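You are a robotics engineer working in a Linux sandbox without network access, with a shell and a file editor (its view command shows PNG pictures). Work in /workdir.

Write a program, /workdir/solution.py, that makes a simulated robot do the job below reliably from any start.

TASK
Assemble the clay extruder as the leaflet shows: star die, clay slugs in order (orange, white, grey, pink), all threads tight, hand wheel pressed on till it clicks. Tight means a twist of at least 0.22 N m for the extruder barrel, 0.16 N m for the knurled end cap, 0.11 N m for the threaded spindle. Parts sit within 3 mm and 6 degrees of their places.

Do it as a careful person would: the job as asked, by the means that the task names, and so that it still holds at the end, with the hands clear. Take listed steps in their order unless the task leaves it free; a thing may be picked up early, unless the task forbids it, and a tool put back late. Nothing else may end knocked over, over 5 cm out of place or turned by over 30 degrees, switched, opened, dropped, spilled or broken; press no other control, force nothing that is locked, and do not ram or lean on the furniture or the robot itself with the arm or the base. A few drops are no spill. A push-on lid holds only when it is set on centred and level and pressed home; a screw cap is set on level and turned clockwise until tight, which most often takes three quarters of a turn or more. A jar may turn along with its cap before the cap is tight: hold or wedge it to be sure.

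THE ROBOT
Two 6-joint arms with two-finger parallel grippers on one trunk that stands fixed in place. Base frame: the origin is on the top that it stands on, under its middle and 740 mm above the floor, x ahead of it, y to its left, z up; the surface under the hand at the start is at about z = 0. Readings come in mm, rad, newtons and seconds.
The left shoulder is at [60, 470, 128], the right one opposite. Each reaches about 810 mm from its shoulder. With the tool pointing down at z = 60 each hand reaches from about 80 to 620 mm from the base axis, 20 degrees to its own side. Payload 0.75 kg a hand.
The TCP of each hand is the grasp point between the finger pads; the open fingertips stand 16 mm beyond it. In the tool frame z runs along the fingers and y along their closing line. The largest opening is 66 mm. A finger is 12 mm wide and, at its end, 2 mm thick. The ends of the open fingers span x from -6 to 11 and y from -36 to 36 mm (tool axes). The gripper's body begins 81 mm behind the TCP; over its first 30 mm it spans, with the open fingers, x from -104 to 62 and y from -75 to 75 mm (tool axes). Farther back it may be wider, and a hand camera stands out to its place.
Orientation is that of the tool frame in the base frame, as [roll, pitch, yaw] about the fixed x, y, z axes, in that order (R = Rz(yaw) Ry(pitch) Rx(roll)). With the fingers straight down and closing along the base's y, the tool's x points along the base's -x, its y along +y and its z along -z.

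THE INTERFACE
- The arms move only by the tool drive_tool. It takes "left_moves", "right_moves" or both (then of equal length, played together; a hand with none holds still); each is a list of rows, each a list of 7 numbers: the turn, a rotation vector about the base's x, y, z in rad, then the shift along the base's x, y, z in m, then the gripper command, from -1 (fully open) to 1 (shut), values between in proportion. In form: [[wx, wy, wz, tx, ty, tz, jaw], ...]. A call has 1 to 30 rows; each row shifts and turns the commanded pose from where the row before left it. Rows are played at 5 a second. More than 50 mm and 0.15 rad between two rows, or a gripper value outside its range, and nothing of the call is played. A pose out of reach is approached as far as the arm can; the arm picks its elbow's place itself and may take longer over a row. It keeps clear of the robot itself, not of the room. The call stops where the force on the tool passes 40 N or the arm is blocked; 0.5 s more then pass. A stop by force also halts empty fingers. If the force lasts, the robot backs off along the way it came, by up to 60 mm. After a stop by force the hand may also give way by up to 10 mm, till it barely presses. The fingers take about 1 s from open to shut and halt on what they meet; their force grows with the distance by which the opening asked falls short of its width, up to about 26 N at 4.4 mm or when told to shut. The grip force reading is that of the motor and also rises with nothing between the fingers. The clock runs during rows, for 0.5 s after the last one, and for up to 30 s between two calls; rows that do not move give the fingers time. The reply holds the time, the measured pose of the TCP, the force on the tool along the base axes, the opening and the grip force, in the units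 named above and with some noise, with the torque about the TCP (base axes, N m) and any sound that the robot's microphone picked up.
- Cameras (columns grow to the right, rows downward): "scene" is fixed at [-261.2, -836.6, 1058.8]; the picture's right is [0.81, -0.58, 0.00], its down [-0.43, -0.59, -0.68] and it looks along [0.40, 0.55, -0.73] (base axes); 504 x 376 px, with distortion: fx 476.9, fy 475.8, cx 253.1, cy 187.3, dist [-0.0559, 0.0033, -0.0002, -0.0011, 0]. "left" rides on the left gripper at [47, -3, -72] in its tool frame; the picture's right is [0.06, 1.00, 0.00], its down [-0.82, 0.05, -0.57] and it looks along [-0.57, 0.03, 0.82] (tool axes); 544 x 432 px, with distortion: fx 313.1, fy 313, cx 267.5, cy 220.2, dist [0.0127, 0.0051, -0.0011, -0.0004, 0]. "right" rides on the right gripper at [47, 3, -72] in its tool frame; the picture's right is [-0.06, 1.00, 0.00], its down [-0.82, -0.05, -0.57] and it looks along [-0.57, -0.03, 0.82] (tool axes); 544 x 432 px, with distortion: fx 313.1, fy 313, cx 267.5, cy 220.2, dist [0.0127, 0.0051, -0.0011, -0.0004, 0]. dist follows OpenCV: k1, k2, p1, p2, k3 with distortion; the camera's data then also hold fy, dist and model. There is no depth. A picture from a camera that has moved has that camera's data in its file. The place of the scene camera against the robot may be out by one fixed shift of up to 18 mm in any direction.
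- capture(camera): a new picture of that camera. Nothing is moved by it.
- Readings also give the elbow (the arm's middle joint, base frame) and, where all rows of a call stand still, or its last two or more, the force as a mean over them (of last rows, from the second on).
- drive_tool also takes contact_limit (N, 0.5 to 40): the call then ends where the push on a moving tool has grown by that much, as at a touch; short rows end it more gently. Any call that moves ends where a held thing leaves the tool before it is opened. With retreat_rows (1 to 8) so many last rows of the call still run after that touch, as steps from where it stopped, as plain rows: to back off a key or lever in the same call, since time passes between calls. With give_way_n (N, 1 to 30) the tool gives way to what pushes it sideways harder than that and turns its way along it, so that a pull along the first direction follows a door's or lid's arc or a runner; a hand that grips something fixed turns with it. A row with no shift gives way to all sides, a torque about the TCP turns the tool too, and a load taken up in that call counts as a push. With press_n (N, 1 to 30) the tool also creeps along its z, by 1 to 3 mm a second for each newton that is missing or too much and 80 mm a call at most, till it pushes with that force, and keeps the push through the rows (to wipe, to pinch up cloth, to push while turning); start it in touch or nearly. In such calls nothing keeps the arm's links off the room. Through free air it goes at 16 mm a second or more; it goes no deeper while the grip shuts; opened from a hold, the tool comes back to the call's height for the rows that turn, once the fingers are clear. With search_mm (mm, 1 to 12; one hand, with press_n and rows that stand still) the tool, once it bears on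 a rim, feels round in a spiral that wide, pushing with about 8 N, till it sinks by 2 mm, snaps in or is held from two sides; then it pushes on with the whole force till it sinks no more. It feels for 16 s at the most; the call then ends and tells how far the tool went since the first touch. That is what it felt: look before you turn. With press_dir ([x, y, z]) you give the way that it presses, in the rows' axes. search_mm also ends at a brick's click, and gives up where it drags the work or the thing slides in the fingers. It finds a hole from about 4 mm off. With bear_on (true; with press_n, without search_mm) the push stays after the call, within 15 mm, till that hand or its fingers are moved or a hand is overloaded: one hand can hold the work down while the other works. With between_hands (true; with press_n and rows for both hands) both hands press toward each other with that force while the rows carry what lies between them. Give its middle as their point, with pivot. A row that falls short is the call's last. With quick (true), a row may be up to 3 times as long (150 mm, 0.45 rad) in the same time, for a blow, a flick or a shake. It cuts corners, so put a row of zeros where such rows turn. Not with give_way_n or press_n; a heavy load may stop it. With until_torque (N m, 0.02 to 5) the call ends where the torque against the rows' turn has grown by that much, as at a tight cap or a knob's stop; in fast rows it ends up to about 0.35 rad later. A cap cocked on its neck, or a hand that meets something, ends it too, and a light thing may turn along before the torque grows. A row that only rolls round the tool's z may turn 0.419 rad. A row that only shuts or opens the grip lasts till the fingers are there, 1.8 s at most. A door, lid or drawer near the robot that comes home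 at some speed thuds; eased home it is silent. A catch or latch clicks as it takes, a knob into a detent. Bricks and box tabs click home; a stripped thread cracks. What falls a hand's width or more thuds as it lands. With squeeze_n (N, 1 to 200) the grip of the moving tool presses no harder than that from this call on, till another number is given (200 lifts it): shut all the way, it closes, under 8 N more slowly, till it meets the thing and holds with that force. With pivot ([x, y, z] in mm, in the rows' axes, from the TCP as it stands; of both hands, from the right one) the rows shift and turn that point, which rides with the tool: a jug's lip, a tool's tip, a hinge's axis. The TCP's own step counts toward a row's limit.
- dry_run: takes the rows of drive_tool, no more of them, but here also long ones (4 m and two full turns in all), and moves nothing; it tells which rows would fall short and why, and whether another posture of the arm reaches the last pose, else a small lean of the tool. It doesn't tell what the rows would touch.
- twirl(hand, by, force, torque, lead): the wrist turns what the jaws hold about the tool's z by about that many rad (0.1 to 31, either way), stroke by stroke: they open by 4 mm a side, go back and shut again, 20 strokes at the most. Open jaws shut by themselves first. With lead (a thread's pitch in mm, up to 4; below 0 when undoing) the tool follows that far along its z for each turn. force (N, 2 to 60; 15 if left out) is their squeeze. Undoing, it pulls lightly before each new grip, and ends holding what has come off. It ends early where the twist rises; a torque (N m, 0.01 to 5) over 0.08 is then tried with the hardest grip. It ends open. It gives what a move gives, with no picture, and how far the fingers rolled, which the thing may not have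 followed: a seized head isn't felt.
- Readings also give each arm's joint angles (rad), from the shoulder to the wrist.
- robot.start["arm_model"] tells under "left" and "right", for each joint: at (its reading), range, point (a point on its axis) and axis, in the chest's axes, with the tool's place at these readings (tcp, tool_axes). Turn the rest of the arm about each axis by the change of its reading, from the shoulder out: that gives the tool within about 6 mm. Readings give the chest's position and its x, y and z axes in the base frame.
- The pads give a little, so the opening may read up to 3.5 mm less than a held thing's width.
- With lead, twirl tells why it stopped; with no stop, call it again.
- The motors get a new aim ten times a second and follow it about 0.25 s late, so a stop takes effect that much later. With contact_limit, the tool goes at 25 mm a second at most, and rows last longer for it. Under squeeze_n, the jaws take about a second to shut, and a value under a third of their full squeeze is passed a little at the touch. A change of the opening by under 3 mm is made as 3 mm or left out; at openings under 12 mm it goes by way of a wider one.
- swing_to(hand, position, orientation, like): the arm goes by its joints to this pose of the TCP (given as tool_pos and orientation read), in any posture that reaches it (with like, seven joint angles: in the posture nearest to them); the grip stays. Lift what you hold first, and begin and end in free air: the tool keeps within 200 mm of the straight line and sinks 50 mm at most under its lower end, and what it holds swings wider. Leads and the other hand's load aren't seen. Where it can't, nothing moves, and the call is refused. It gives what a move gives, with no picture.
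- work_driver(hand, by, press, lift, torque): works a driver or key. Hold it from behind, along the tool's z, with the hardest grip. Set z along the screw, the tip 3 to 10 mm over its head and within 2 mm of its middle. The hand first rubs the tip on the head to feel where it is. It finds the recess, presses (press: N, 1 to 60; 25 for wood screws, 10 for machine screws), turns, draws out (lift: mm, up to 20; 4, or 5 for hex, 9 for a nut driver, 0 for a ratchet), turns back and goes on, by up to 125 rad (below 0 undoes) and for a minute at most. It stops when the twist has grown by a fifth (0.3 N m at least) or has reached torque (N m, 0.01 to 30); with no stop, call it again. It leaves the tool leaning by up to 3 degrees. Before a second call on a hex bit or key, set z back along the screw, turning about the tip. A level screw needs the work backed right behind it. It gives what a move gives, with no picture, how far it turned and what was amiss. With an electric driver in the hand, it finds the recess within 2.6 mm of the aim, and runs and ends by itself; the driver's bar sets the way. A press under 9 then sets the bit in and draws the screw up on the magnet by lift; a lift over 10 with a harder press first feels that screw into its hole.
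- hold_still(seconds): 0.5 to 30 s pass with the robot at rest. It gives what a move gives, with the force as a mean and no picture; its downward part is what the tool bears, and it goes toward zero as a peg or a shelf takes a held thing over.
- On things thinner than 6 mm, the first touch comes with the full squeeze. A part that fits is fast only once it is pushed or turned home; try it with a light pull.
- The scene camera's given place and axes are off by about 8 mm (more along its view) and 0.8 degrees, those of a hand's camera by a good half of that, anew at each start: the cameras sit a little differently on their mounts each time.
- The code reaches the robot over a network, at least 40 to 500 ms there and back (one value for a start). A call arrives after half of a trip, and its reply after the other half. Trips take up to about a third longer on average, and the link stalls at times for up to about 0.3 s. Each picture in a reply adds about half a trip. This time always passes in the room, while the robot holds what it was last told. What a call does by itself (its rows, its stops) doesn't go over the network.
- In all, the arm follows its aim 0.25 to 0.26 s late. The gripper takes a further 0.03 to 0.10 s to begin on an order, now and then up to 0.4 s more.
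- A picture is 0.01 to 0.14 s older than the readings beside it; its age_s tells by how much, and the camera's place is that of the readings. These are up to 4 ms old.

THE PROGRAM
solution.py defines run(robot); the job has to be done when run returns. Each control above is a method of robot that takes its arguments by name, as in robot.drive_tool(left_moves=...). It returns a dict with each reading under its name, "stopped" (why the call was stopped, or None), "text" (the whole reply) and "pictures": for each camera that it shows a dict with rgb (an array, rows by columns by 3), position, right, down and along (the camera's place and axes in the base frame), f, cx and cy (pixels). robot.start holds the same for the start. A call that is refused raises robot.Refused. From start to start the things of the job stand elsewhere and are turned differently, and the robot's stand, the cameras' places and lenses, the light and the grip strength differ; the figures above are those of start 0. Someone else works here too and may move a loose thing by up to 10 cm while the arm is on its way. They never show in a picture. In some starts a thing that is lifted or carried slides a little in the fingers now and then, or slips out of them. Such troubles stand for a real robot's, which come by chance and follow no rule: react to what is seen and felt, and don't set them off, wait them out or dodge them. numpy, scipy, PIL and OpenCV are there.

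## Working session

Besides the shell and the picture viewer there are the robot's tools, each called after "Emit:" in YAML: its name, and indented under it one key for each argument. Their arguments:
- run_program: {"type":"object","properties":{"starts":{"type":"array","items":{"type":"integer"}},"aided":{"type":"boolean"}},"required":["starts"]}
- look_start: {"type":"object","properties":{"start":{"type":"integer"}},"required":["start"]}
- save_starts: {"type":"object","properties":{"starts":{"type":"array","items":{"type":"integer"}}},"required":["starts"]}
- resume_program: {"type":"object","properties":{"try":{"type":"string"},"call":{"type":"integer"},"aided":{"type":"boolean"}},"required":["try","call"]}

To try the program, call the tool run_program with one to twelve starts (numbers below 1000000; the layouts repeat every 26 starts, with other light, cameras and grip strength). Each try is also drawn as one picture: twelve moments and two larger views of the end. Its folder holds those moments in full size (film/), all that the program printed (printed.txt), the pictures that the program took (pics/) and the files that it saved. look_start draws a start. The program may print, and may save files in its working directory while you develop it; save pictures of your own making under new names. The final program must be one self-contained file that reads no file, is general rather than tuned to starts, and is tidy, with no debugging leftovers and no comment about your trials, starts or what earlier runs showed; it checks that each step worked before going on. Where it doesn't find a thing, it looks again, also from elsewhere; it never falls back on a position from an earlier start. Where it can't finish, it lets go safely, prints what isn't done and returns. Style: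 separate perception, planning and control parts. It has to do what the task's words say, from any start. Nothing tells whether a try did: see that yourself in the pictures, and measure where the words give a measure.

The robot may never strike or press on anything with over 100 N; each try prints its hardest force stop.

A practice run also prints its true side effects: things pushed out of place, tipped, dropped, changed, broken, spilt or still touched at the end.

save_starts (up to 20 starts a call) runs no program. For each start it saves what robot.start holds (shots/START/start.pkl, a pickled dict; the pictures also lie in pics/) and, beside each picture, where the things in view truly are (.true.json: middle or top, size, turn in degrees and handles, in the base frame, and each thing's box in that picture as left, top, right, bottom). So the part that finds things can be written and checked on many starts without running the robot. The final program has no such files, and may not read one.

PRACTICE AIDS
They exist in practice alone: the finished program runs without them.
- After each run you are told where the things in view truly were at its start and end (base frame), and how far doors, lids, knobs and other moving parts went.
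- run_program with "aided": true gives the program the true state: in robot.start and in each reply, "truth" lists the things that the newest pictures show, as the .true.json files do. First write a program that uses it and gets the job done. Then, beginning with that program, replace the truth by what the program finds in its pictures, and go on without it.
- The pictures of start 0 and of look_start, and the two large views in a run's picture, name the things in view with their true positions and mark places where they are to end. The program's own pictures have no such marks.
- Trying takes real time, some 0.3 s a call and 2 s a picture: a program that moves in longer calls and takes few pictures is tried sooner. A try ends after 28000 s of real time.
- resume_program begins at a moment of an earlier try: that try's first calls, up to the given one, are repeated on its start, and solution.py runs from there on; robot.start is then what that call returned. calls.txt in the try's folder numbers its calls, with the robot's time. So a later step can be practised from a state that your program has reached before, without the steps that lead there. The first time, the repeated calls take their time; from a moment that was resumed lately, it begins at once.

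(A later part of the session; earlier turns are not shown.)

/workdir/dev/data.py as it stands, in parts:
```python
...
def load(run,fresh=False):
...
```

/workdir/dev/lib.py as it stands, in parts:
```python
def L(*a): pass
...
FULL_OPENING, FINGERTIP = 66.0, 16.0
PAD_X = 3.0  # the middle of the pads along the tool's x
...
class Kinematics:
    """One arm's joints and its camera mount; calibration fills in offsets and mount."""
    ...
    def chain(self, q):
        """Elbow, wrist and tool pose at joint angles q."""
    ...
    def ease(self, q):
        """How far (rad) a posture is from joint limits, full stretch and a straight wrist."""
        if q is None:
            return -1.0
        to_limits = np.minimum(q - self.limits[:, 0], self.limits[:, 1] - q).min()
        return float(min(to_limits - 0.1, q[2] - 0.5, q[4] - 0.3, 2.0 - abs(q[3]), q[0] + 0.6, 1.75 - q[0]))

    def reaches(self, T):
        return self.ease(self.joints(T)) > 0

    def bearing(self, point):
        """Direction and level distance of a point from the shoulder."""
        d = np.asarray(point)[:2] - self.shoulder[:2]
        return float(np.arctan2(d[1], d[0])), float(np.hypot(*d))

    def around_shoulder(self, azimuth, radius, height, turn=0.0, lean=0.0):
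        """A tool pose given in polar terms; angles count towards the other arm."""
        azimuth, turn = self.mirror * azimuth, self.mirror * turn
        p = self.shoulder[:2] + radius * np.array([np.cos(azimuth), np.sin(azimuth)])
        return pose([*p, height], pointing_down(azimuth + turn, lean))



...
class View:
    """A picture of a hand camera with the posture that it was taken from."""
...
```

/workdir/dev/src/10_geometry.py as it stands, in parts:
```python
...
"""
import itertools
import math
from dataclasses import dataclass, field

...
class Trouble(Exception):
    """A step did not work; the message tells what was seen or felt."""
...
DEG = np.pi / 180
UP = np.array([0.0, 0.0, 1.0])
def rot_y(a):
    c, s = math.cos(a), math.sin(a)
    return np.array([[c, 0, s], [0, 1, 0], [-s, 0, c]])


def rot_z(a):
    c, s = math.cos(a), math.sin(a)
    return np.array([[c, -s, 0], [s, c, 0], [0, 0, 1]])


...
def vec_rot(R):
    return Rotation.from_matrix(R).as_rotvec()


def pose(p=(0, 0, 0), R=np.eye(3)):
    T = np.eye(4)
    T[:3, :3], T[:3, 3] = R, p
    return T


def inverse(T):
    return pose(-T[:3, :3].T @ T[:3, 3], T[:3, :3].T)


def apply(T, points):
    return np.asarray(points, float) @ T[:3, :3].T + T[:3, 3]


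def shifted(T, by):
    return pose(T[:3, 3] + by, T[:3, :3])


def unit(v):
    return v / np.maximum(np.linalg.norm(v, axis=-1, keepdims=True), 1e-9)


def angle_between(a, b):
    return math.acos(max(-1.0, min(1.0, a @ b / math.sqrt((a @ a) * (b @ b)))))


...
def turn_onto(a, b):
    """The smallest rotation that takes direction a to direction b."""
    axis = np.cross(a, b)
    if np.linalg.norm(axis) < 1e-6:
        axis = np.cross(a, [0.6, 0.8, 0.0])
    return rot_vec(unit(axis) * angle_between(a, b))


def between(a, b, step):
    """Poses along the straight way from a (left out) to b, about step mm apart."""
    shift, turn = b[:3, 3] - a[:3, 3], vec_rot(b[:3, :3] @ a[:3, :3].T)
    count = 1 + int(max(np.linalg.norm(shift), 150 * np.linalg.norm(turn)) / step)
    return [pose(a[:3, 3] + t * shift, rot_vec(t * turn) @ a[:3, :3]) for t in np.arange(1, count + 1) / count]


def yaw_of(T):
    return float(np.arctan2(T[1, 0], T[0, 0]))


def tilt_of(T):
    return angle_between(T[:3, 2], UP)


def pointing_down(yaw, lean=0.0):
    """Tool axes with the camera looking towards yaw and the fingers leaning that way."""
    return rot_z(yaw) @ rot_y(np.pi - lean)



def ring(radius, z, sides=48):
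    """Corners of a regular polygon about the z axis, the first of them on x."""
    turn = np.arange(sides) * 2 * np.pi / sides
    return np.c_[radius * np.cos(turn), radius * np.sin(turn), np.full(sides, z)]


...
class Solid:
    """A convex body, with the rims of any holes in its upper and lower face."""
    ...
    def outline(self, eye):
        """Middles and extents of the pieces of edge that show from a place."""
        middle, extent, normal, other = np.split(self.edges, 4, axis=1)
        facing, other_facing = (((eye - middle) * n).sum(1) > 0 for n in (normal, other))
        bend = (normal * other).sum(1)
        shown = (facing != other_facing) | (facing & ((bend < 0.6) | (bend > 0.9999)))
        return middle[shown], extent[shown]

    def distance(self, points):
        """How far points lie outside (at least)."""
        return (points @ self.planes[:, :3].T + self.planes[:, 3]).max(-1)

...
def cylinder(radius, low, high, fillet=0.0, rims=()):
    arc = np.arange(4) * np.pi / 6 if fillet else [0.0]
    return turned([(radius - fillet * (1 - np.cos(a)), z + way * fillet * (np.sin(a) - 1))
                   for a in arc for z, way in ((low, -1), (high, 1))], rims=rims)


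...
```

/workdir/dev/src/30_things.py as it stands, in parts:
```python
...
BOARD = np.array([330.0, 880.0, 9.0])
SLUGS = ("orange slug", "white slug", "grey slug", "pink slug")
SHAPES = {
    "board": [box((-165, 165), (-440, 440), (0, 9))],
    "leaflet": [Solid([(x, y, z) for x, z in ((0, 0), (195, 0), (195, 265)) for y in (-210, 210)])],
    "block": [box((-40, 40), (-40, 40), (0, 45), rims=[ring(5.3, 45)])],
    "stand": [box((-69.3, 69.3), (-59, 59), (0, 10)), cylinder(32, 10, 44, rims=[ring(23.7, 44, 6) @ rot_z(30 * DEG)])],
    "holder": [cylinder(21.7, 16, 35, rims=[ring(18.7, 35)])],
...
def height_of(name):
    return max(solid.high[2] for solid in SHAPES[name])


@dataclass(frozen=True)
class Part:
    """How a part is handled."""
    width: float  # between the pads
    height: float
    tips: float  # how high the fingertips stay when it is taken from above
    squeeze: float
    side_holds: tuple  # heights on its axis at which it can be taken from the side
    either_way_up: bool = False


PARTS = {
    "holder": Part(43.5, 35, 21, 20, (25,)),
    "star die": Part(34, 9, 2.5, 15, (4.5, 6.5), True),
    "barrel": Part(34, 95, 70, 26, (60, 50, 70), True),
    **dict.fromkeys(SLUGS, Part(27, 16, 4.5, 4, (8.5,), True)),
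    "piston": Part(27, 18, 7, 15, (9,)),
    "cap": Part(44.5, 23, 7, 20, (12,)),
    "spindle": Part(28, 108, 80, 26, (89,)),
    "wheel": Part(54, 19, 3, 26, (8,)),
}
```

```bash
cd /workdir; cat runs/035_start0/log.txt; cat runs/035_start0/printed.txt | tail
```

```text
[0.22 0.22 0.4 ]
tool [ 317.4 -164.2  228.5] tilt 0.7 yaw -130.2 F [-1.67, -2.15, -1.33] M [0.02, -0.01, 0.04] op 66.0  [-0.46 -0.51]
  #5 drive_tool {'contact_limit': 0.5} STOPPED stopped in row 2 (right hand): the force on the tool changed by as much as was asked; the commanded pose now lies on the row's line, as far along as the tool got
tool [ 316.9 -164.6  225.8] tilt 0.9 yaw -130.3 F [-1.4 -1.8 -1.3] M [0.02, -0.07, -0.05] op 66.0 stopped in row 2 (right hand): the force on the tool changed by as much as was asked; the commanded pose now lies on the row's line, as far along as the tool got [-0.57 -0.72]
tool [ 317.1 -164.5  226.1] tilt 0.9 yaw -130.3 F [-1.24, -1.04, -1.24] M [0.02, -0.05, -0.01] op 66.0  [-0.57 -0.72]
[ 0.52 -1.18 -0.3 ] [ 316.6 -162.4  200.3] [-0.   -0.15]
c -2.6 [ 317.1 -166.2  196.7] [-3.21 -2.35] [-0.72 -0.97] [-1.  -1.  -0.5]
c 0 [ 319.7 -164.4  192.3] [-0.71 -0.98] [-0.72 -0.97] [1.9 2.1 1.1]
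c 2.6 [ 316.  -165.9  196.3] [-1.78 -3.78] [-0.72 -0.97] [-0.9 -1.4 -0.7]
c 0 [ 317.7 -161.9  193.4] [-0.58 -1.01] [-0.72 -0.97] [2.3 3.1 0.2]
tool [ 318.8 -446.3   47.9] tilt 1.6 yaw -174.9 F [2.29, 0.3, -0.36] M [-0.01, 0.03, 0.01] op 0.0  [1.6  0.17]
  #18 drive_tool {'contact_limit': 5} STOPPED stopped in row 4 (right hand): the force on the tool changed by as much as was asked; the commanded pose now lies on the row's line, as far along as the tool got
tool [ 318.9 -447.5   25.5] tilt 0.9 yaw -174.9 F [1.5 0.5 0.9] M [-0.04, -0.04, 0.0] op 0.0 stopped in row 4 (right hand): the force on the tool changed by as much as was asked; the commanded pose now lies on the row's line, as far along as the tool got [0.86 0.05]
tool [ 316.1 -448.1   25.8] tilt 0.1 yaw -174.8 F [-0.29, 0.25, -0.2] M [0.01, -0.03, 0.01] op 0.0  [0.11 0.04]
tool [ 313.8 -448.2   62. ] tilt 0.8 yaw -174.8 F [-0.48, 0.34, -1.31] M [-0.01, -0.01, -0.01] op 0.0  [-0.81  0.02]
[-0.08 -0.58 -0.3 ]
d -2.6 [ 317.9 -163.5  196.4] [-0.13 -0.14] [0.29 0.59] [0.2 2.  1.1]
d 0 [ 317.4 -164.3  196.3] [-0.35 -0.38] [0.29 0.59] [-0.6 -1.8 -0.9]
d 2.6 [ 318.5 -163.2  196. ] [-0.09  0.01] [0.29 0.59] [0.7 1.  0.5]
d 0 [ 316.7 -165.   196. ] [-0.77 -0.4 ] [0.29 0.59] [-2.1 -1.3 -1.4]
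```

```bash
cd /workdir/dev
cat data.py td.py geo2.py; cat x3.py; ls ../shots | head -30; ls ../shots/3 ../shots/3/pics; python3 -c "
import json;d=json.load(open('/workdir/shots/3/pics/000_scene.true.json'));print(type(d)); t=d if isinstance(d,list) else d['things']
for x in t[:20]: print(x)" | cut -c1-330
```

```text
import sys,os,pickle,time; sys.path.insert(0,'/workdir/dev')
from lib import *
np.set_printoptions(precision=2,suppress=True,linewidth=200)
SHORT={'cast extruder stand':'stand','six-sided die holder':'holder','orange clay slug':'orange slug','white clay slug':'white slug','grey clay slug':'grey slug','pink clay slug':'pink slug','extruder piston':'piston','extruder barrel':'barrel','knurled end cap':'cap','threaded spindle':'spindle','hand wheel':'wheel','extruder ware board':'board','spindle block':'block','clay extruder leaflet':'leaflet'}
def load(run,fresh=False):
    d=f'/workdir/runs/{run}'
    start,out=pickle.load(open(d+'/survey.pkl','rb'))
    kins={s:Kinematics(s,start) for s in SIDES}
    views=[View(p,kins[s],q,o) for s,p,q,o,t in out]
    if fresh or not os.path.exists(d+'/cal.pkl'):
        pts=calibrate(views); pickle.dump(({s:(k.offsets,k.mount) for s,k in kins.items()},pts),open(d+'/cal.pkl','wb'))
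    cal,pts=pickle.load(open(d+'/cal.pkl','rb'))
    for s,k in kins.items(): k.offsets,k.mount=cal[s]
    for v in views: v.place()
    truth={}
    for t in [start.get('truth')]+[o[4] for o in out]:
        if t:
            for th in (t if isinstance(t,list) else t['things']): truth[SHORT.get(th['name'],th['name'])]=th
    close={}
    if os.path.exists(d+'/close.pkl'):
        for s,p,q,o,t,n in pickle.load(open(d+'/close.pkl','rb')): close.setdefault(SHORT.get(n,n),[]).append(View(p,kins[s],q,o))
    return dict(start=start,kins=kins,views=views,truth=truth,close=close,specks=pts)
def crop(v,c,half=40,size=300,draw=None):
    uv=v.project(np.array(c,float)); s=size/2/(half*v.focal[0]/np.linalg.norm(v.eye-c))
    M=np.array([[-s,0,size/2+s*uv[0]],[0,-s,size/2+s*uv[1]]])
    im=cv2.warpAffine(v.rgb[...,::-1],M,(size,size),flags=cv2.INTER_CUBIC)
    if draw is not None:
        for p in draw: cv2.circle(im,tuple(np.round((M@[*p,1])*16).astype(int)),12,(0,0,255),-1,cv2.LINE_AA,4)
    return im
def sheet(ims,cols,out='/workdir/out/a.png'):
    while len(ims)%cols: ims.append(ims[0]*0)
    cv2.imwrite(out,np.vstack([np.hstack(ims[i:i+cols]) for i in range(0,len(ims),cols)]))
RUNS=['009_start%d'%i for i in (0,3,7,9,12,16)]
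def true_pose(n,th):
    c=np.array(th['centre'],float); h=th['size'][2]
    R=rot_z(th['yaw']*DEG)
    return pose(c-[0,0,h/2],R)
def load_view(f):
    label,pic,kd,q,o,items=pickle.load(open(f,'rb')); k=Kinematics.__new__(Kinematics); k.__dict__.update(kd)
    return label,View(pic,k,q,o),items
import sys,glob; sys.path.insert(0,'/workdir/dev')
from data import *
def check(sc,truth):
    names=[n for n in truth if n in TINTS and n!='leaflet']
    d={n:sc.middle(n)-truth[n]['centre'] for n in names if n in sc.poses}
    sh=np.median(list(d.values()),0)*[1,1,0]; o=[]
    for n in names:
        if n not in d: o.append(n+' MISSING'); continue
        e=d[n]-sh; t=np.degrees(tilt_of(sc.poses[n])); tt=truth[n]['tilt']; bad=np.linalg.norm(e)>3.5 or min(abs(t-tt),abs(180-t-tt))>5
        if bad or sc.quality.get(n,1)<0.45: o.append('%s%s q%.2f %s'%('!!' if bad else '',n,sc.quality.get(n,0),'%s t%d/%d'%(np.round(e),t,tt) if bad else ''))
    for n,off in (('board',0),('leaflet',97)):
        if n in truth: o.append('%s %s y%.1f'%(n,np.round((apply(sc.poses[n],[off,0,0])-truth[n]['centre']-sh)[:2]),np.degrees(yaw_of(sc.poses[n]))-truth[n]['yaw']-90))
    return '; '.join(o)
if __name__=='__main__':
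  runs=sys.argv[1:] or sorted(os.path.basename(os.path.dirname(f)) for f in glob.glob('/workdir/runs/*/survey.pkl'))
  for run in runs:
    D=load(run); V=D['views']; sc=Scene(); t0=time.time()
    sc.poses['board']=find_board(D['specks'],V); sc.poses['leaflet']=find_leaflet(V); t1=time.time()
    find_things(sc,V,[n for n in TINTS if n!='leaflet']); t2=time.time(); sc.clutter=find_clutter(sc,V)
    print(run,'%.0f+%.0fs'%(t1-t0,t2-t1),check(sc,D['truth']),np.array(sc.lights),len(sc.clutter)//3,flush=True)
    pickle.dump(sc,open(f'/workdir/runs/{run}/scene.pkl','wb'))
import sys,glob; sys.path.insert(0,'/workdir/dev')
from data import *
def search(f,p,cases,spread,steps=(1,0.5,0.25),fixed=()):
    p=np.array(p,float)
    def score(p,keep=False):
        s=f(p); tot=0
        for c in cases:
            T,sc=fit_shape(s,c[0],c[1],spread,about=pose(apply(c[0],c[2]),c[0][:3,:3])); tot+=sc
            if keep: c[0]=T
        return tot/len(cases)
    for step in steps:
        score(p,True); cur=score(p)
        for i in range(len(p)):
            if i in fixed: continue
            for sg in (1,-1):
                moved=False
                while True:
                    q=p.copy(); q[i]+=sg*step; s=score(q)
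                    if s<=cur: break
                    p,cur,moved=q,s,True
                if moved: break
        print(p,round(cur,3),flush=True)
    return p
if __name__=='__main__':
    f=lambda p:[turned([(p[0]-p[5],0),(p[0],p[5]*1.5),(p[0],p[1])]),cylinder(p[3],p[1],p[2]),turned([(p[4],p[2]),(p[4],108-p[6]*1.5),(p[4]-p[6],108)])]
    p=[4.8,82,96,14,4.2,1,0.7]; cases=[]
    for r in RUNS:
        D=load(r); th=D['truth']['spindle']
        if 'spindle' not in D['close']: continue
        V=D['close']['spindle']; c=np.array(th['centre'],float)+[3,0,0]
        V=V+best_views([v for v in D['views'] if v.kin is V[0].kin],c,2)
        best=max((fit_shape(f(p),pose(c,rot_z(y*DEG)@rot_y(84*DEG))@pose([0,0,-54]),V,(5,5,0.5,0,1,8),about=pose(c,rot_z(y*DEG))) for y in range(0,360,15)),key=lambda r:r[1])
        print(r,best[1]); cases.append([best[0],V,[0,0,60]])
    for n in (2,3,5):
        _,v,items=load_view('/workdir/runs/028_start0/v%03d.pkl'%n); T0=load_view('/workdir/runs/028_start0/v002.pkl'); held=inverse(T0[1].tool)@T0[2][0][1]
        T=v.tool@pose([3,0,5],rot_y(np.pi+54*DEG)@rot_z(0))@pose([0,0,-88])
        if apply(inverse(v.tool)@T,[0,0,0])[0]>0: T=v.tool@pose([3,0,5],rot_y(np.pi-54*DEG))@pose([0,0,-88])
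        T,s=fit_shape(f(p),T,[v],(2,1,2,2,2,2),about=v.tool); print(s); cases.append([T,[v],[0,0,88]])
    p=search(f,p,cases,(.7,.7,.7,.7,.7,0))
    sheet([crop(V[0],apply(T,[0,0,c[2]]),62 if c[2]<80 else 24,450,visible_outline(f(p),T,V[0])[1]) for T,V,c in cases],4)
    for T,V,c in cases[-3:]: print(inverse(V[0].tool)@T)
def run(robot):
    job=restore(robot,'017_start0/seated'); sc=job.scene; arm=job.arms['right']
    sc.poses['holder']=sc.poses['stand']@pose([0,0,28]); sc.assembled=['stand','holder']
    sc.poses['barrel']=pose([347,73.5,26],rot_z(163*DEG)@rot_y(np.pi/2))@pose([0,0,-47.5])
    job.fetch('star die'); save(job,'die')
    tool=job.aim(arm,'holder')
    arm.glide(shifted(tool,12*UP)); L('miss',arm.settle(shifted(tool,-1*UP),0.5),rd(arm))
    v=arm.look(); show(v,[(SHAPES['holder'],sc.poses['holder']),(SHAPES['star die'],v.tool@arm.held)],'entry')
    job.release(arm,45); sc.poses['star die']=sc.poses['holder']@pose([0,0,16]); arm.still(2)
    v=arm.look(); show(v,[(SHAPES['holder'],sc.poses['holder'])],'out'); L(tr(job,'holder'),tr(job,'star die'))
    save(job,'die_in')
    job.fetch('barrel'); save(job,'barrel')
    tool=job.aim(arm,'holder')
    arm.glide(shifted(tool,12*UP)); L('miss',arm.settle(shifted(tool,2*UP),0.5),rd(arm))
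    save(job,'barrel_entry')
    for i in range(2): arm.still(8,press_n=5); L(rd(arm))
    v=arm.look(); show(v,[(SHAPES['holder'],sc.poses['holder']),(SHAPES['barrel'],v.tool@arm.held)],'entry'); L(tr(job,'barrel'))
    save(job,'barrel_in')
0
1
10
11
12
13
14
15
16
17
18
19
2
20
21
22
23
24
25
3
4
5
6
7
8
9
../shots/3:
pics
start.pkl

../shots/3/pics:
000_left.json
000_left.png
000_left.true.json
000_right.json
000_right.png
000_right.true.json
000_scene.json
000_scene.png
000_scene.true.json
<class 'dict'>
{'name': 'cast extruder stand', 'centre': [351.0, 0.0, 31.0], 'size': [140.0, 120.0, 44.0], 'yaw': -90.0, 'tilt': 0, 'foot_top_z': [9.0, 53.0], 'box': [197, 156, 267, 204]}
{'name': 'six-sided die holder', 'centre': [291.0, 160.0, 27.0], 'size': [44.0, 46.0, 35.0], 'yaw': -90.0, 'tilt': 0, 'foot_top_z': [9.0, 44.0], 'box': [218, 237, 239, 243]}
{'name': 'star die', 'centre': [235.0, 294.0, 14.0], 'size': [34.0, 34.0, 9.0], 'yaw': 85.0, 'tilt': 0, 'foot_top_z': [9.0, 18.0], 'box': [219, 308, 237, 327]}
{'name': 'orange clay slug', 'centre': [297.0, -108.0, 17.0], 'size': [27.0, 27.0, 16.0], 'yaw': -175.0, 'tilt': 0, 'foot_top_z': [9.0, 25.0], 'box': [265, 147, 277, 160]}
{'name': 'white clay slug', 'centre': [221.0, -77.0, 17.0], 'size': [27.0, 27.0, 16.0], 'yaw': 49.0, 'tilt': 0, 'foot_top_z': [9.0, 25.0], 'box': [291, 166, 303, 179]}
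{'name': 'grey clay slug', 'centre': [208.0, -262.0, 17.0], 'size': [27.0, 27.0, 16.0], 'yaw': -169.0, 'tilt': 0, 'foot_top_z': [9.0, 25.0], 'box': [318, 115, 330, 126]}
{'name': 'pink clay slug', 'centre': [371.0, -130.0, 17.0], 'size': [27.0, 27.0, 16.0], 'yaw': 77.0, 'tilt': 0, 'foot_top_z': [9.0, 25.0], 'box': [241, 133, 252, 145]}
{'name': 'extruder piston', 'centre': [327.0, -287.0, 18.0], 'size': [28.0, 28.0, 18.0], 'yaw': 103.0, 'tilt': 0, 'foot_top_z': [9.0, 27.0], 'box': [278, 96, 289, 108]}
{'name': 'extruder barrel', 'centre': [439.0, 105.0, 26.0], 'size': [34.0, 34.0, 95.0], 'yaw': 8.0, 'tilt': 90, 'foot_top_z': [2.0, 50.0], 'box': [163, 180, 192, 223]}
{'name': 'knurled end cap', 'centre': [452.0, 5.0, 21.0], 'size': [45.0, 45.0, 23.0], 'yaw': 93.0, 'tilt': 0, 'foot_top_z': [9.0, 32.0], 'box': [183, 158, 203, 178]}
{'name': 'threaded spindle', 'centre': [379.0, -306.0, 20.0], 'size': [28.0, 28.0, 108.0], 'yaw': -92.0, 'tilt': 83, 'foot_top_z': [0.0, 40.0], 'box': [258, 80, 277, 105]}
{'name': 'hand wheel', 'centre': [448.0, 221.0, 19.0], 'size': [54.0, 54.0, 19.0], 'yaw': -113.0, 'tilt': 0, 'foot_top_z': [9.0, 28.0], 'box': [134, 233, 162, 259]}
{'name': 'extruder ware board', 'centre': [371.0, 0.0, 5.0], 'size': [880.0, 330.0, 9.0], 'yaw': -90.0, 'tilt': 0, 'foot_top_z': [0.0, 9.0], 'box': [52, 54, 341, 382]}
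{'name': 'spindle block', 'centre': [441.0, -270.0, 32.0], 'size': [80.0, 80.0, 45.0], 'yaw': -90.0, 'tilt': 0, 'foot_top_z': [9.0, 54.0], 'box': [236, 73, 261, 111]}
{'name': 'clay extruder leaflet', 'centre': [644.0, 0.0, 133.0], 'size': [420.0, 193.0, 265.0], 'yaw': -90.0, 'tilt': 0, 'foot_top_z': [0.0, 265.0], 'box': [-2, 3, 186, 230]}
{'name': 'square die', 'centre': [291.0, 325.0, 14.0], 'size': [34.0, 34.0, 9.0], 'yaw': -90.0, 'tilt': 0, 'foot_top_z': [9.0, 18.0], 'box': [185, 311, 203, 331]}
```

```bash
cd /workdir/dev; cp -r src src_ctx3
python3 - <<'EOF'
s=open('src/30_things.py').read()
i=s.index('@dataclass(frozen=True)')
s=s[:i]+'''@dataclass(frozen=True)
class Part:
    """Where a part goes and how it is handled."""
    base: str  # what it goes in or on
    seat: float  # how high its foot ends over the stand's
    width: float  # between the pads
    height: float
    tips: float  # how high the fingertips stay when it is taken from above
    squeeze: float
    side_holds: tuple  # heights on its axis at which it can be taken from the side
    either_way_up: bool = False


@dataclass(frozen=True)
class Thread:
    travel: float  # from where the part first rests to its seat
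    pitch: float
    tight: float  # N m


# In the leaflet's order.
PARTS = {
    "holder": Part("stand", 28, 44, 35, 21, 20, (25,)),
    "star die": Part("holder", 45, 34, 9, 2.5, 15, (4.5, 6.5), True),
    "barrel": Part("holder", 54, 34, 95, 70, 26, (60, 50, 70), True),
    **{name: Part("barrel", 54 + 16 * i, 27, 16, 4.5, 4, (8.5,), True) for i, name in enumerate(SLUGS)},
    "piston": Part("barrel", 118, 28, 18, 7, 15, (9,)),
    "cap": Part("barrel", 139, 44.5, 23, 7, 20, (12,)),
    "spindle": Part("cap", 137, 28, 108, 80, 26, (89,)),
    "wheel": Part("spindle", 233, 54, 19, 3, 26, (8,)),
}
THREADS = {"barrel": Thread(6.5, 2, 0.22), "cap": Thread(6, 2, 0.16), "spindle": Thread(20, 5, 0.11)}
BLOCK_FLOOR = 5.0  # how high the spindle's foot stands in the block
'''
open('src/30_things.py','w').write(s)
s=open('src/10_geometry.py').read()
s=s.replace('import itertools\nimport math\nfrom dataclasses import dataclass, field','import heapq\nimport itertools\nimport math\nfrom dataclasses import dataclass')
s=s.replace('''def yaw_of(T):''','''def spun(T, angle, about):
    """A pose turned about the upright through a point."""
    return pose(about, rot_z(angle)) @ shifted(T, -np.asarray(about))


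def yaw_of(T):''')
open('src/10_geometry.py','w').write(s)
EOF
cat > src/60_plan.py <<'EOF'


# ======================================================================================
# Planning: room to move
# ======================================================================================

HOVER = 55.0  # the hand looks at a thing from so far back along its approach
MOST_LEAN = 58 * DEG
POST = [cylinder(53, 0, 72), cylinder(36, 72, 132), Solid(np.vstack([ring(25, 120), ring(25, 580) - [170, 0, 0]]))]
ARM_FOOT = [cylinder(105, 0, 25), cylinder(70, 25, 170)]


def hand_spheres(opening):
    """Spheres (x, y, z, radius) that cover the fingers, gripper and camera, in the tool frame."""
    spheres = []
    for back in (0, 7, 15, 25, 37, 50, 65, 80):
        for x, y in itertools.product((-1.5 - 0.37 * back, PAD_X, 9 + 0.19 * back), (0.1 * back, 2 + 0.46 * back)):
            spheres += [(x, side * (opening / 2 + y), FINGERTIP - back, 0) for side in (1, -1)]
    spheres += itertools.product(np.linspace(-97, 55, 9), np.linspace(-68, 68, 8), (-88, -108), [11])
    spheres += [(50, -12, -80, 24), (50, 12, -80, 24), (0, 0, -140, 55), (0, 0, -190, 45)]
    return np.array(spheres, float)


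def load_spheres(name, held):
    """Points about a held part, in the tool frame."""
    part = PARTS[name]
    points = np.vstack([ring(part.width / 2, z, 8) for z in np.linspace(0, part.height, 2 + int(part.height / 25))])
    return np.c_[apply(held, points), np.zeros(len(points))]


class Scene:
    """Where the things are believed to be, and what else stands on the table."""

    def __init__(self):
        self.poses = {}
        self.clutter = np.zeros((0, 3))  # points on things that are no part of the job
        self.assembled = []  # the parts that are on the stand
        self.reserved = np.zeros((0, 3))  # x, y and radius of discs where nothing is to be set down
        self.ruled_out = []  # names and places where the fingers found nothing
        self.quality = {}  #DEV

    def middle(self, name):
        return apply(self.poses[name], [0, 0, height_of(name) / 2])

    def top(self, name):
        return apply(self.poses[name], [0, 0, height_of(name)])

    def seat(self, name):
        return shifted(self.poses["stand"], PARTS[name].seat * UP)

    def mount(self, name, above=0.0):
        """Notes that a part is on the stand, so far above its seat."""
        self.poses[name] = shifted(self.seat(name), above * UP)
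        if name not in self.assembled:
            self.assembled.append(name)

    def shift_extruder(self, by):
        for name in ("stand", *self.assembled):
            self.poses[name] = shifted(self.poses[name], by)

    def inside_board(self, point):
        """How far a point lies inside the board's outline."""
        return float((BOARD[:2] / 2 - np.abs(apply(inverse(self.poses["board"]), point)[..., :2])).min())

    def off_board(self, point):
        """The level direction that leads over the board's nearest edge."""
        local = apply(inverse(self.poses["board"]), point)[:2]
        axis = (BOARD[:2] / 2 - np.abs(local)).argmin()
        return self.poses["board"][:3, axis] * np.sign(local[axis])

    def level(self, point):
        return BOARD[2] if self.inside_board(point) > 0 else 0.0

    def bodies(self, ignore=()):
        things = [(SHAPES[name], T) for name, T in self.poses.items() if name not in (*ignore, "board")]
        return things + [(POST, pose())] + [(ARM_FOOT, pose([60, y, 0])) for y in (-470, 470)]

    def gaps(self, spheres, ignore=()):
        """The least distance of some spheres from the things, and from the table or board."""
        centres, radii = spheres[:, :3], spheres[:, 3]
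        to_things = 50.0
        for shape, T in self.bodies(ignore):
            local = (centres - T[:3, 3]) @ T[:3, :3]
            for solid in shape:
                near = np.maximum(solid.low - local, local - solid.high).max(1) - radii < to_things
                if near.any():
                    to_things = min(to_things, (solid.distance(local[near]) - radii[near]).min())
        low = centres[:, 2] - radii < 100
        if len(self.clutter) and low.any():
            to_things = min(to_things, (cdist(centres[low], self.clutter).min(1) - radii[low]).min())
        heights = centres[:, 2]
        if "board" in self.poses:
            heights = np.minimum(heights, SHAPES["board"][0].distance(apply(inverse(self.poses["board"]), centres)))
        return to_things, (heights - radii).min()

    def room(self, kin, q, spheres, ignore=()):
        """Gaps of an arm in some posture, with spheres that ride on its tool."""
        elbow, wrist, tool = kin.chain(q)
        forearm = np.c_[np.linspace(wrist, elbow, 8), np.full(8, 38.0)]
        return self.gaps(np.vstack([np.c_[apply(tool, spheres[:, :3]), spheres[:, 3]], forearm]), ignore)


def backed_off(T, distance):
    return shifted(T, -distance * T[:3, 2])


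def raised(q, angle):
    """A posture with the arm swung up about the shoulder and the hand kept as it points."""
    return q + angle * np.array([0, -1, 0, 0, np.cos(q[3]), 0])


def plan_route(scene, kin, start, goal, spheres):
    """Postures that lead from start to goal through free air, with more room the farther from both."""
    def margin(q):
        return min(scene.room(kin, q, spheres))

    def free(path, wanted):
        for a, b in zip([start, *path], path):
            for q in np.linspace(a, b, 2 + int(np.abs(b - a) @ [500, 500, 400, 150, 200, 60] / 22))[1:]:
                here = kin.tool(q)[:3, 3]
                needed = min(wanted, *(gap - 1 + wanted * np.linalg.norm(here - end) / 120 for end, gap in ends))
                if kin.ease(q) < -0.12 or margin(q) < needed:
                    return False
        return True

    def hub(q, radius, height):
        return kin.joints(kin.around_shoulder(q[0], radius, height))

    ends = [(kin.tool(q)[:3, 3], margin(q)) for q in (start, goal)]
    if ends[1][1] < 0:
        raise Trouble("there is no room for the hand where it has to go")
    lifts = sorted(itertools.product((0, 0.1, 0.22, 0.36), repeat=2), key=sum)
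    paths = [[raised(start, a), raised(goal, b), goal] for a, b in lifts]
    for (radius, height), (a, b) in itertools.product(((260, 280), (200, 330), (300, 370)), lifts[::3]):
        paths.append([raised(start, a), hub(start, radius, height), hub(goal, radius, height), raised(goal, b), goal])
    for wanted, path in itertools.product((22, 8), paths):
        if free(path, wanted):
            return path
    raise Trouble("no free way was found for the hand")


def outlooks(scene, kin, point, distance=290.0):
    """Up to three tool poses from which a hand's camera sees a point and what lies about it."""
    sight = kin.mount[:3, 3] + distance * unit(np.array([-0.4, 0, 1]))
    spheres = hand_spheres(FULL_OPENING)
    for turn in (0, 50, -50):
        for lean in (-15, 0, 15, 30):
            R = pointing_down(kin.bearing(point)[0] + turn * DEG, lean * DEG)
            T = pose(point - R @ sight, R)
            if kin.reaches(T) and min(scene.room(kin, kin.joints(T), spheres)) > 15:
                yield T
                break


# ======================================================================================
# Planning: grasps and places
# ======================================================================================

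SPINS = np.arange(0, 360, 15) * DEG


@dataclass
class Grasp:
    kin: Kinematics
    tool: np.ndarray  # in the base frame
    held: np.ndarray  # the part in the tool frame
    opening: float


def opening_for(name, spare=16):
    return min(PARTS[name].width + spare, FULL_OPENING)


def hold_from_above(name, x=PAD_X / 2):
    return pose([x, 0, FINGERTIP + PARTS[name].tips], rot_y(np.pi))


def holds(name):
    """Ways to hold a part: its pose in the tool frame and how poor the hold is."""
    yield hold_from_above(name), 0.0
    for slant in np.array([12, 22, 32, 45, 55, 65, 78, 90, 125, 135, 145]) * DEG:
        for way, (rank, height), depth in itertools.product((1, -1), enumerate(PARTS[name].side_holds), (5, 10, 13)):
            held = pose([PAD_X, 0, depth], rot_y(np.pi + way * slant)) @ pose([0, 0, -height])
            yield held, 0.3 * rank + 0.1 * (depth - 5)


def lean_of(tool):
    return angle_between(tool[:3, 2], -UP)


def strain(kin, q):
    """How awkward a posture is."""
    return 0.25 * abs(q[5]) + 0.4 * abs(q[3]) + 3 * max(0.0, 0.25 - kin.ease(q))


def least_gap(scene, kin, tool, spheres, ignore, back):
    """The least gap while the hand comes in along a line, or None where that cannot be done."""
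    least = 50.0
    for share in (0, 0.35, 1):
        q = kin.joints(shifted(tool, share * back))
        if kin.ease(q) <= 0:
            return None
        to_things, to_table = scene.room(kin, q, spheres, ignore)
        if to_things < 3 or to_table < 1.5:
            return None
        least = min(least, to_things)
    return least


def find_grasps(scene, kins, name, ways):
    """Yields the grasps with which these arms can take a part in some of its holds, the best first."""
    part, queue = PARTS[name], []
    ends = [scene.poses[name]]
    if part.either_way_up and tilt_of(ends[0]) > 50 * DEG:
        ends.append(ends[0] @ pose([0, 0, part.height], rot_y(np.pi)))
    hands = {opening: hand_spheres(opening) for opening in (opening_for(name, 24), opening_for(name, 12))}
    spun_ends = [T @ pose(R=rot_z(spin * DEG)) for T in ends for spin in range(0, 360, 12)]
    for held, poor in ways:
        for tool in np.array(spun_ends) @ inverse(held):
            for kin in kins if lean_of(tool) < MOST_LEAN else ():
                q = kin.joints(tool)
                for opening in hands if kin.ease(q) > 0 else ():
                    cost = poor + lean_of(tool) + 3 * abs(tool[2, 1]) + strain(kin, q) + 0.05 * (max(hands) - opening)
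                    heapq.heappush(queue, (cost, len(queue), False, Grasp(kin, tool, held, opening)))
    while queue:
        cost, number, checked, grasp = heapq.heappop(queue)
        if checked:
            yield grasp
            continue
        gap = least_gap(scene, grasp.kin, grasp.tool, hands[grasp.opening], [name], -HOVER * grasp.tool[:3, 2])
        if gap is not None:
            heapq.heappush(queue, (cost + 0.15 * max(0.0, 12 - gap), number, True, grasp))


def stands_in_block(scene, name):
    return "block" in scene.poses and np.linalg.norm(scene.poses[name][:3, 3] - scene.poses["block"][:3, 3]) < 15


def ready_grasp(scene, kin, name):
    """A grasp with which an arm can take a part straight to the extruder; None if there is none."""
    if tilt_of(scene.poses[name]) > 6 * DEG:
        return None
    return next(find_grasps(scene, [kin], name, [(hold_from_above(name), 0.0)]), None)


def plan_release(scene, kin, name, held, places, ignore=(), rise=30.0):
    """Of some places for a held part, the one that the hand gets to best; None if there is none."""
    spheres = hand_spheres(opening_for(name))
    options = [(place, place @ inverse(held), kin.joints(place @ inverse(held))) for place in places]
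    for place, tool, _ in sorted((o for o in options if kin.ease(o[2]) > 0), key=lambda o: strain(kin, o[2])):
        if all(least_gap(scene, kin, tool, spheres, [name, *ignore], back) for back in (rise * UP, -35 * tool[:3, 2])):
            return place
    return None


def at_rest(name, held, standing):
    """A held part at rest over the origin, standing or lying, with the hand leaning as little as it can."""
    part, R = PARTS[name], pointing_down(0) @ held[:3, :3]
    axis, height = unit(R[:, 2] * [1, 1, 0]), part.width / 2
    if standing:
        axis, height = UP, part.height / 2
    elif name == "spindle":
        axis, height = unit(axis + 0.11 * UP), 11
    return pose([0, 0, height], turn_onto(R[:, 2], axis) @ R) @ pose([0, 0, -part.height / 2])


def free_spots(scene, name, radius, kins):
    """Level places on the board or table with room for a part, the handiest for these arms first."""
    spots = []
    for x, y in itertools.product(np.arange(110, 480, 20.0), np.arange(-440, 450, 20.0)):
        point = np.array([x, y, scene.level([x, y, 0])])
        far = [kin.bearing(point)[1] for kin in kins]
        if max(far) < 600 and abs(scene.inside_board(point)) > radius + 14:
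            gap = min([scene.gaps(np.array([[x, y, point[2] + 8, radius]]), [name])[0],
                       *(np.linalg.norm(scene.reserved[:, :2] - point[:2], axis=1) - scene.reserved[:, 2] - radius)])
            if gap > 16:
                cost = sum(max(0.0, r - 470) + max(0.0, 300 - r) + 0.05 * r for r in far)
                spots.append((cost + 2 * max(0.0, 45 - gap) + max(0.0, 190 - x), len(spots), point))
    return [point for *_, point in sorted(spots)]


def plan_place(scene, kin, name, held, fitter, standing):
    """Where an arm can set a held part down so that the fitting arm can go on with it; None if nowhere."""
    part, rest = PARTS[name], at_rest(name, held, standing)
    tool = rest @ inverse(held)
    if lean_of(tool) > MOST_LEAN:
        return None
    if standing and name == "spindle":
        foot = apply(scene.poses["block"], BLOCK_FLOOR * UP)
        return plan_release(scene, kin, name, held, [pose(foot, rot_z(s)) @ rest for s in SPINS], rise=70.0)
    spheres = hand_spheres(opening_for(name))
    if (apply(tool, spheres[:, :3])[:, 2] - spheres[:, 3]).min() < 1.5:
        return None
    radius = part.width / 2 if standing else max(part.width, part.height) / 2
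    for point in free_spots(scene, name, radius, (kin, fitter))[:25]:
        places = [pose(point, rot_z(spin)) @ rest for spin in SPINS]
        if not standing:  # a part that lies with its foot away from the shoulder is the easiest to stand up
            places = [T for T in places if angle_between(T[:3, 2], (fitter.shoulder - point) * [1, 1, 0]) < 50 * DEG]
        place = plan_release(scene, kin, name, held, places)
        from_above = [pose(point, rot_z(spin)) for spin in SPINS]
        if place is not None and (not standing or plan_release(scene, fitter, name, hold_from_above(name), from_above,
                                                               rise=HOVER) is not None):
            return place
    return None


def plan_relay(scene, kins, fitter, name):
    """A grasp by which a part can be stood up for the fitting arm, or else be laid down for it."""
    for standing in (True, False):
        ways = [(held, poor) for held, poor in holds(name) if lean_of(at_rest(name, held, standing) @ inverse(held)) < MOST_LEAN]
        tried = set()
        for grasp in find_grasps(scene, kins, name, ways):
            key = grasp.kin.mirror, grasp.held.tobytes()
            if key not in tried:
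                tried.add(key)
                if plan_place(scene, grasp.kin, name, grasp.held, fitter, standing) is not None:
                    return grasp
    raise Trouble(f"no hand can take the {name} where it lies")


# ======================================================================================
# Planning: the stand's place
# ======================================================================================

BUILD_REACH = 450.0  # up to here from its shoulder, an arm gets upright over the whole extruder
BLOCK_ROOM = 135.0  # the hand needs so much between extruder and block


def can_build(scene, kin, point, margin=0.0):
    return (280 + margin < kin.bearing(point)[1] < BUILD_REACH - margin and point[0] > 200
            and np.linalg.norm(point[:2] - scene.poses["block"][:2, 3]) > BLOCK_ROOM + margin)


def plan_slide(scene, kin):
    """Where to slide the stand so that an arm can build on it, and the parts that are in the way."""
    stand = scene.poses["stand"]
    plate = apply(stand, SHAPES["stand"][0].corners[::2])
    outlines = {name: apply(T, np.vstack([solid.edges[::3, :3] for solid in SHAPES[name]]))
                for name, T in scene.poses.items() if name not in ("stand", "board", *scene.assembled)}
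    outlines["clutter"] = np.vstack([scene.clutter, ring(55, 0)])
    options = []
    for x, y in itertools.product(np.arange(200, 480, 10.0), np.arange(-440, 0, 10.0)):
        goal = np.array([x, y, stand[2, 3]])
        there = plate + goal - stand[:3, 3]
        if can_build(scene, kin, goal, 15) and scene.inside_board(there) > -5:
            sides = ConvexHull(np.vstack([plate, there])[:, :2]).equations
            gaps = {name: (points[:, :2] @ sides[:, :2].T + sides[:, 2]).max(1).min() for name, points in outlines.items()}
            in_way = [name for name in PARTS if gaps.get(name, np.inf) < 15]
            fixed = min(gap for name, gap in gaps.items() if name not in PARTS)
            cost = (len(in_way) + np.linalg.norm(goal - stand[:3, 3]) / 200 + max(0.0, kin.bearing(goal)[1] - 400) / 50
                    + max(0.0, 30 - fixed) / 10 + max(0.0, 10 - scene.inside_board(there)) / 10)
            if fixed > 10:
                options.append((cost, len(options), goal, sorted(in_way, key=gaps.get, reverse=True)))
    if not options:
        raise Trouble("there is no place within reach that the stand can be slid to")
    return min(options)[2:]


def plan_push(scene, kins, goal):
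    """An arm and tool poses that push the stand towards a goal, with shut fingers in its pocket."""
    start = scene.top("stand")
    way = (goal - start) * [1, 1, 0]
    spheres, best = hand_spheres(0), (0.0, None, None)
    for kin, turn in itertools.product(kins, (0, 30, -30, 60, -60, 180)):
        axes = pointing_down(math.atan2(way[1], way[0]) + turn * DEG)
        first, share = pose(start + 3 * UP, axes), 0.0
        if least_gap(scene, kin, first, spheres, ["stand"], HOVER * UP):
            while share < 1 and least_gap(scene, kin, shifted(first, (share + 0.125) * way + 25 * unit(way)), spheres, ["stand"], HOVER * UP):
                share += 0.125
        if share > best[0]:
            best = share, kin, first
    share, kin, first = best
    if kin is None:
        raise Trouble("no hand gets to the stand")
    return kin, first, share * way
EOF
cat > src/70_arm.py <<'EOF'


# ======================================================================================
# Control: one arm
# ======================================================================================

# How far a joint's aim must lead it, at least, before friction lets it go.
DEAD_BAND = np.array([0.21, 0.40, 0.26, 0.075, 0.075, 0.2]) * DEG
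# How far the joints hang below their aims under the arm's weight.
SAG = np.array([0, 0.75, 0.4, 0, 0, 0]) * DEG


class Arm:
    """Moves one arm in calibrated coordinates and makes up for its joints' friction."""

    def __init__(self, robot, side):
        self.robot, self.side = robot, side
        self.kin = Kinematics(side, robot.start)
        self.jaw = -1.0
        self.load, self.held = None, None  # the name of what it holds, and its pose in the tool frame
        self.lead = np.zeros(6)  # where each joint's aim lies within its dead band
        self.take(robot.start)

    def take(self, reply):
        self.reply = reply
        R = Rotation.from_euler("xyz", reply[self.side + "_orientation"]).as_matrix()
        read = np.delete(reply[self.side + "_joint angles"], 2)
        from_pose = self.kin.joints(pose(reply[self.side + "_tool_pos"], R))
        agree = from_pose is not None and np.abs(from_pose - read).max() < 0.02
        self.read_joints = from_pose if agree else read

    @property
    def joints(self):
        return self.read_joints + self.kin.offsets

    @property
    def tool(self):
        return self.kin.tool(self.joints)

    @property
    def carried(self):
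        """The pose of the held part."""
        return self.tool @ self.held

    @property
    def opening(self):
        return self.reply[self.side + "_gripper_width"]

    @property
    def twist(self):
        """The torque that holds against a clockwise turn."""
        return self.reply[self.side + "_moment"][2]

    def send(self, rows, **options):
        """Plays rows; tells whether a stop that was asked for ended them."""
        rows = [[*map(float, row), float(self.jaw)] for row in rows]
        self.take(self.robot.drive_tool(**{self.side + "_moves": rows}, **options))
        if self.load and self.opening < PARTS[self.load].width / 2:
            name, self.load = self.load, None
            raise Trouble(f"the {name} slipped out of the {self.side} hand")
        if self.reply["stopped"] and not {"until_torque", "contact_limit"} & set(options):
            raise Trouble(self.reply["stopped"])
        return bool(self.reply["stopped"])

    def still(self, count=1, **options):
        return self.send(np.zeros((count, 6)), **options)

    def set_jaw(self, opening):
        self.jaw = 1 - 2 * min(opening, FULL_OPENING) / FULL_OPENING

    def grip(self, opening, **options):
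        self.set_jaw(opening)
        self.still(2, **options)

    def play(self, moves, rest=0, **options):
        """Plays a row for each joint move (all counted from here), then rest rows that stand still."""
        moves = np.vstack([np.zeros(6), moves])
        poses = [self.kin.tool(q) for q in self.read_joints + self.lead - SAG + moves]
        rows = []
        for a, b, step in zip(poses, poses[1:], np.diff(moves, axis=0)):
            turn, shift = vec_rot(b[:3, :3] @ a[:3, :3].T), (b[:3, 3] - a[:3, 3]) / 1000
            parts = 1 + int(max(np.linalg.norm(turn) / (0.149 if step[:5].any() else 0.41), np.linalg.norm(shift) / 0.049))
            rows += [np.r_[turn, shift] / parts] * parts
            self.lead = np.clip(self.lead + step, -DEAD_BAND, DEAD_BAND)
        rows += [np.zeros(6)] * rest
        return any(self.send(rows[i:i + 30], **options) for i in range(0, len(rows), 30))

    def follow(self, path, pace=45.0, rest=0, **options):
        """Runs along a list of postures, starting and ending gently; pace is mm a row."""
        corners = np.array([self.joints, *path])
        dense = [corners[0]]
        for a, b in zip(corners, corners[1:]):
            dense.extend(np.linspace(a, b, 2 + int(np.abs(b - a).max() / 0.03))[1:])
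        poses = np.array([self.kin.tool(q) for q in dense])
        shifts = np.linalg.norm(np.diff(poses[:, :3, 3], axis=0), axis=1)
        turns = np.linalg.norm(vec_rot(poses[1:, :3, :3] @ poses[:-1, :3, :3].transpose(0, 2, 1)), axis=1)
        effort = np.r_[0, np.cumsum(np.maximum(shifts / pace, turns / 0.135) + 1e-9)]
        steps = np.arange(int(effort[-1]) + 3)
        speeds = np.minimum(1, 0.45 * (1 + np.minimum(steps, steps[::-1])))
        marks = np.cumsum(speeds) / speeds.sum() * effort[-1]
        moves = np.array([np.interp(marks, effort, q) for q in np.transpose(dense)]).T - corners[0]
        lead, leads = self.lead, []
        for step in np.diff(moves, axis=0, prepend=0):
            lead = np.clip(lead + step * 6, -DEAD_BAND, DEAD_BAND)
            leads.append(lead - self.lead)
        return self.play(moves + leads, rest, **options)

    def posture(self, T):
        q = self.kin.joints(T)
        if q is None or np.any(q < self.kin.limits[:, 0]) or np.any(q > self.kin.limits[:, 1]):
            raise Trouble(f"the {self.side} arm cannot reach {np.round(T[:3, 3])}")
        return q

    def glide(self, T, pace=20.0, **options):
        """Moves in a straight line."""
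        return self.follow([self.posture(step) for step in between(self.tool, T, 15.0)], pace, **options)

    def settle(self, T, within=0.5, way=None, tries=4):
        """Brings the TCP, or the foot of what is held, to its place in T, from behind or from a given way.

        Joints that slide slowly stop where they should, so each try is a short stroke of them all.
        """
        goal, point = self.posture(T), self.held[:3, 3] if self.load else np.zeros(3)
        stroke = self.posture(backed_off(T, 8) if way is None else shifted(T, 8 * way)) - goal
        way = np.where(stroke < 0, -1, 1)
        stroke = way * np.maximum(np.abs(stroke), 3 * DEAD_BAND + 0.5 * DEG)
        for attempt in range(tries):
            end = goal - self.joints - way * DEAD_BAND - self.lead
            self.play([(end + stroke) / 2, *np.linspace(end + stroke, end, 10)], rest=1)
            miss = apply(T, point) - apply(self.tool, point)
            L('    settle', self.side, attempt, miss, np.degrees(goal - self.joints), -way)  #DEV
            if np.hypot(*miss[:2]) < within and abs(miss[2]) < 0.6 + within:
                break
            if attempt and np.linalg.norm(miss) > 4:
                raise Trouble(f"something holds the {self.side} hand {np.linalg.norm(miss):.0f} mm off its place")

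    def roll(self, to, step=0.4, rest=1, **options):
        """Rolls the wrist alone to an angle. The other joints slip to their aims meanwhile."""
        by = to - self.joints[5]
        stopped = self.play(np.linspace(0, [0, 0, 0, 0, 0, by], 2 + int(abs(by) / step))[1:], rest, **options)
        if abs(by) > 2:
            self.lead[:5] = 0
        return stopped

    def turn(self, by, step, rest=1, **options):
        """Turns what is held clockwise about the upright through its foot."""
        angles = np.linspace(0, -by, 2 + int(abs(by) / step))[1:]
        return self.play([self.posture(spun(self.tool, a, self.carried[:3, 3])) - self.joints for a in angles], rest, **options)

    def press(self, force, most=45.0):
        """Lets what is held sink under a light push until it rests, or has gone so far."""
        start = height = self.tool[2, 3]
        for _ in range(8):
            self.still(8, press_n=force, press_dir=[0, 0, -1])
            height, before = self.tool[2, 3], height
            if before - height < 1 or start - height > most:
                break

    def look(self):
        picture = self.robot.capture(camera=self.side)["pictures"][self.side]
        return View(picture, self.kin, self.read_joints, self.opening)
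EOF
```

```text
(no output)
```

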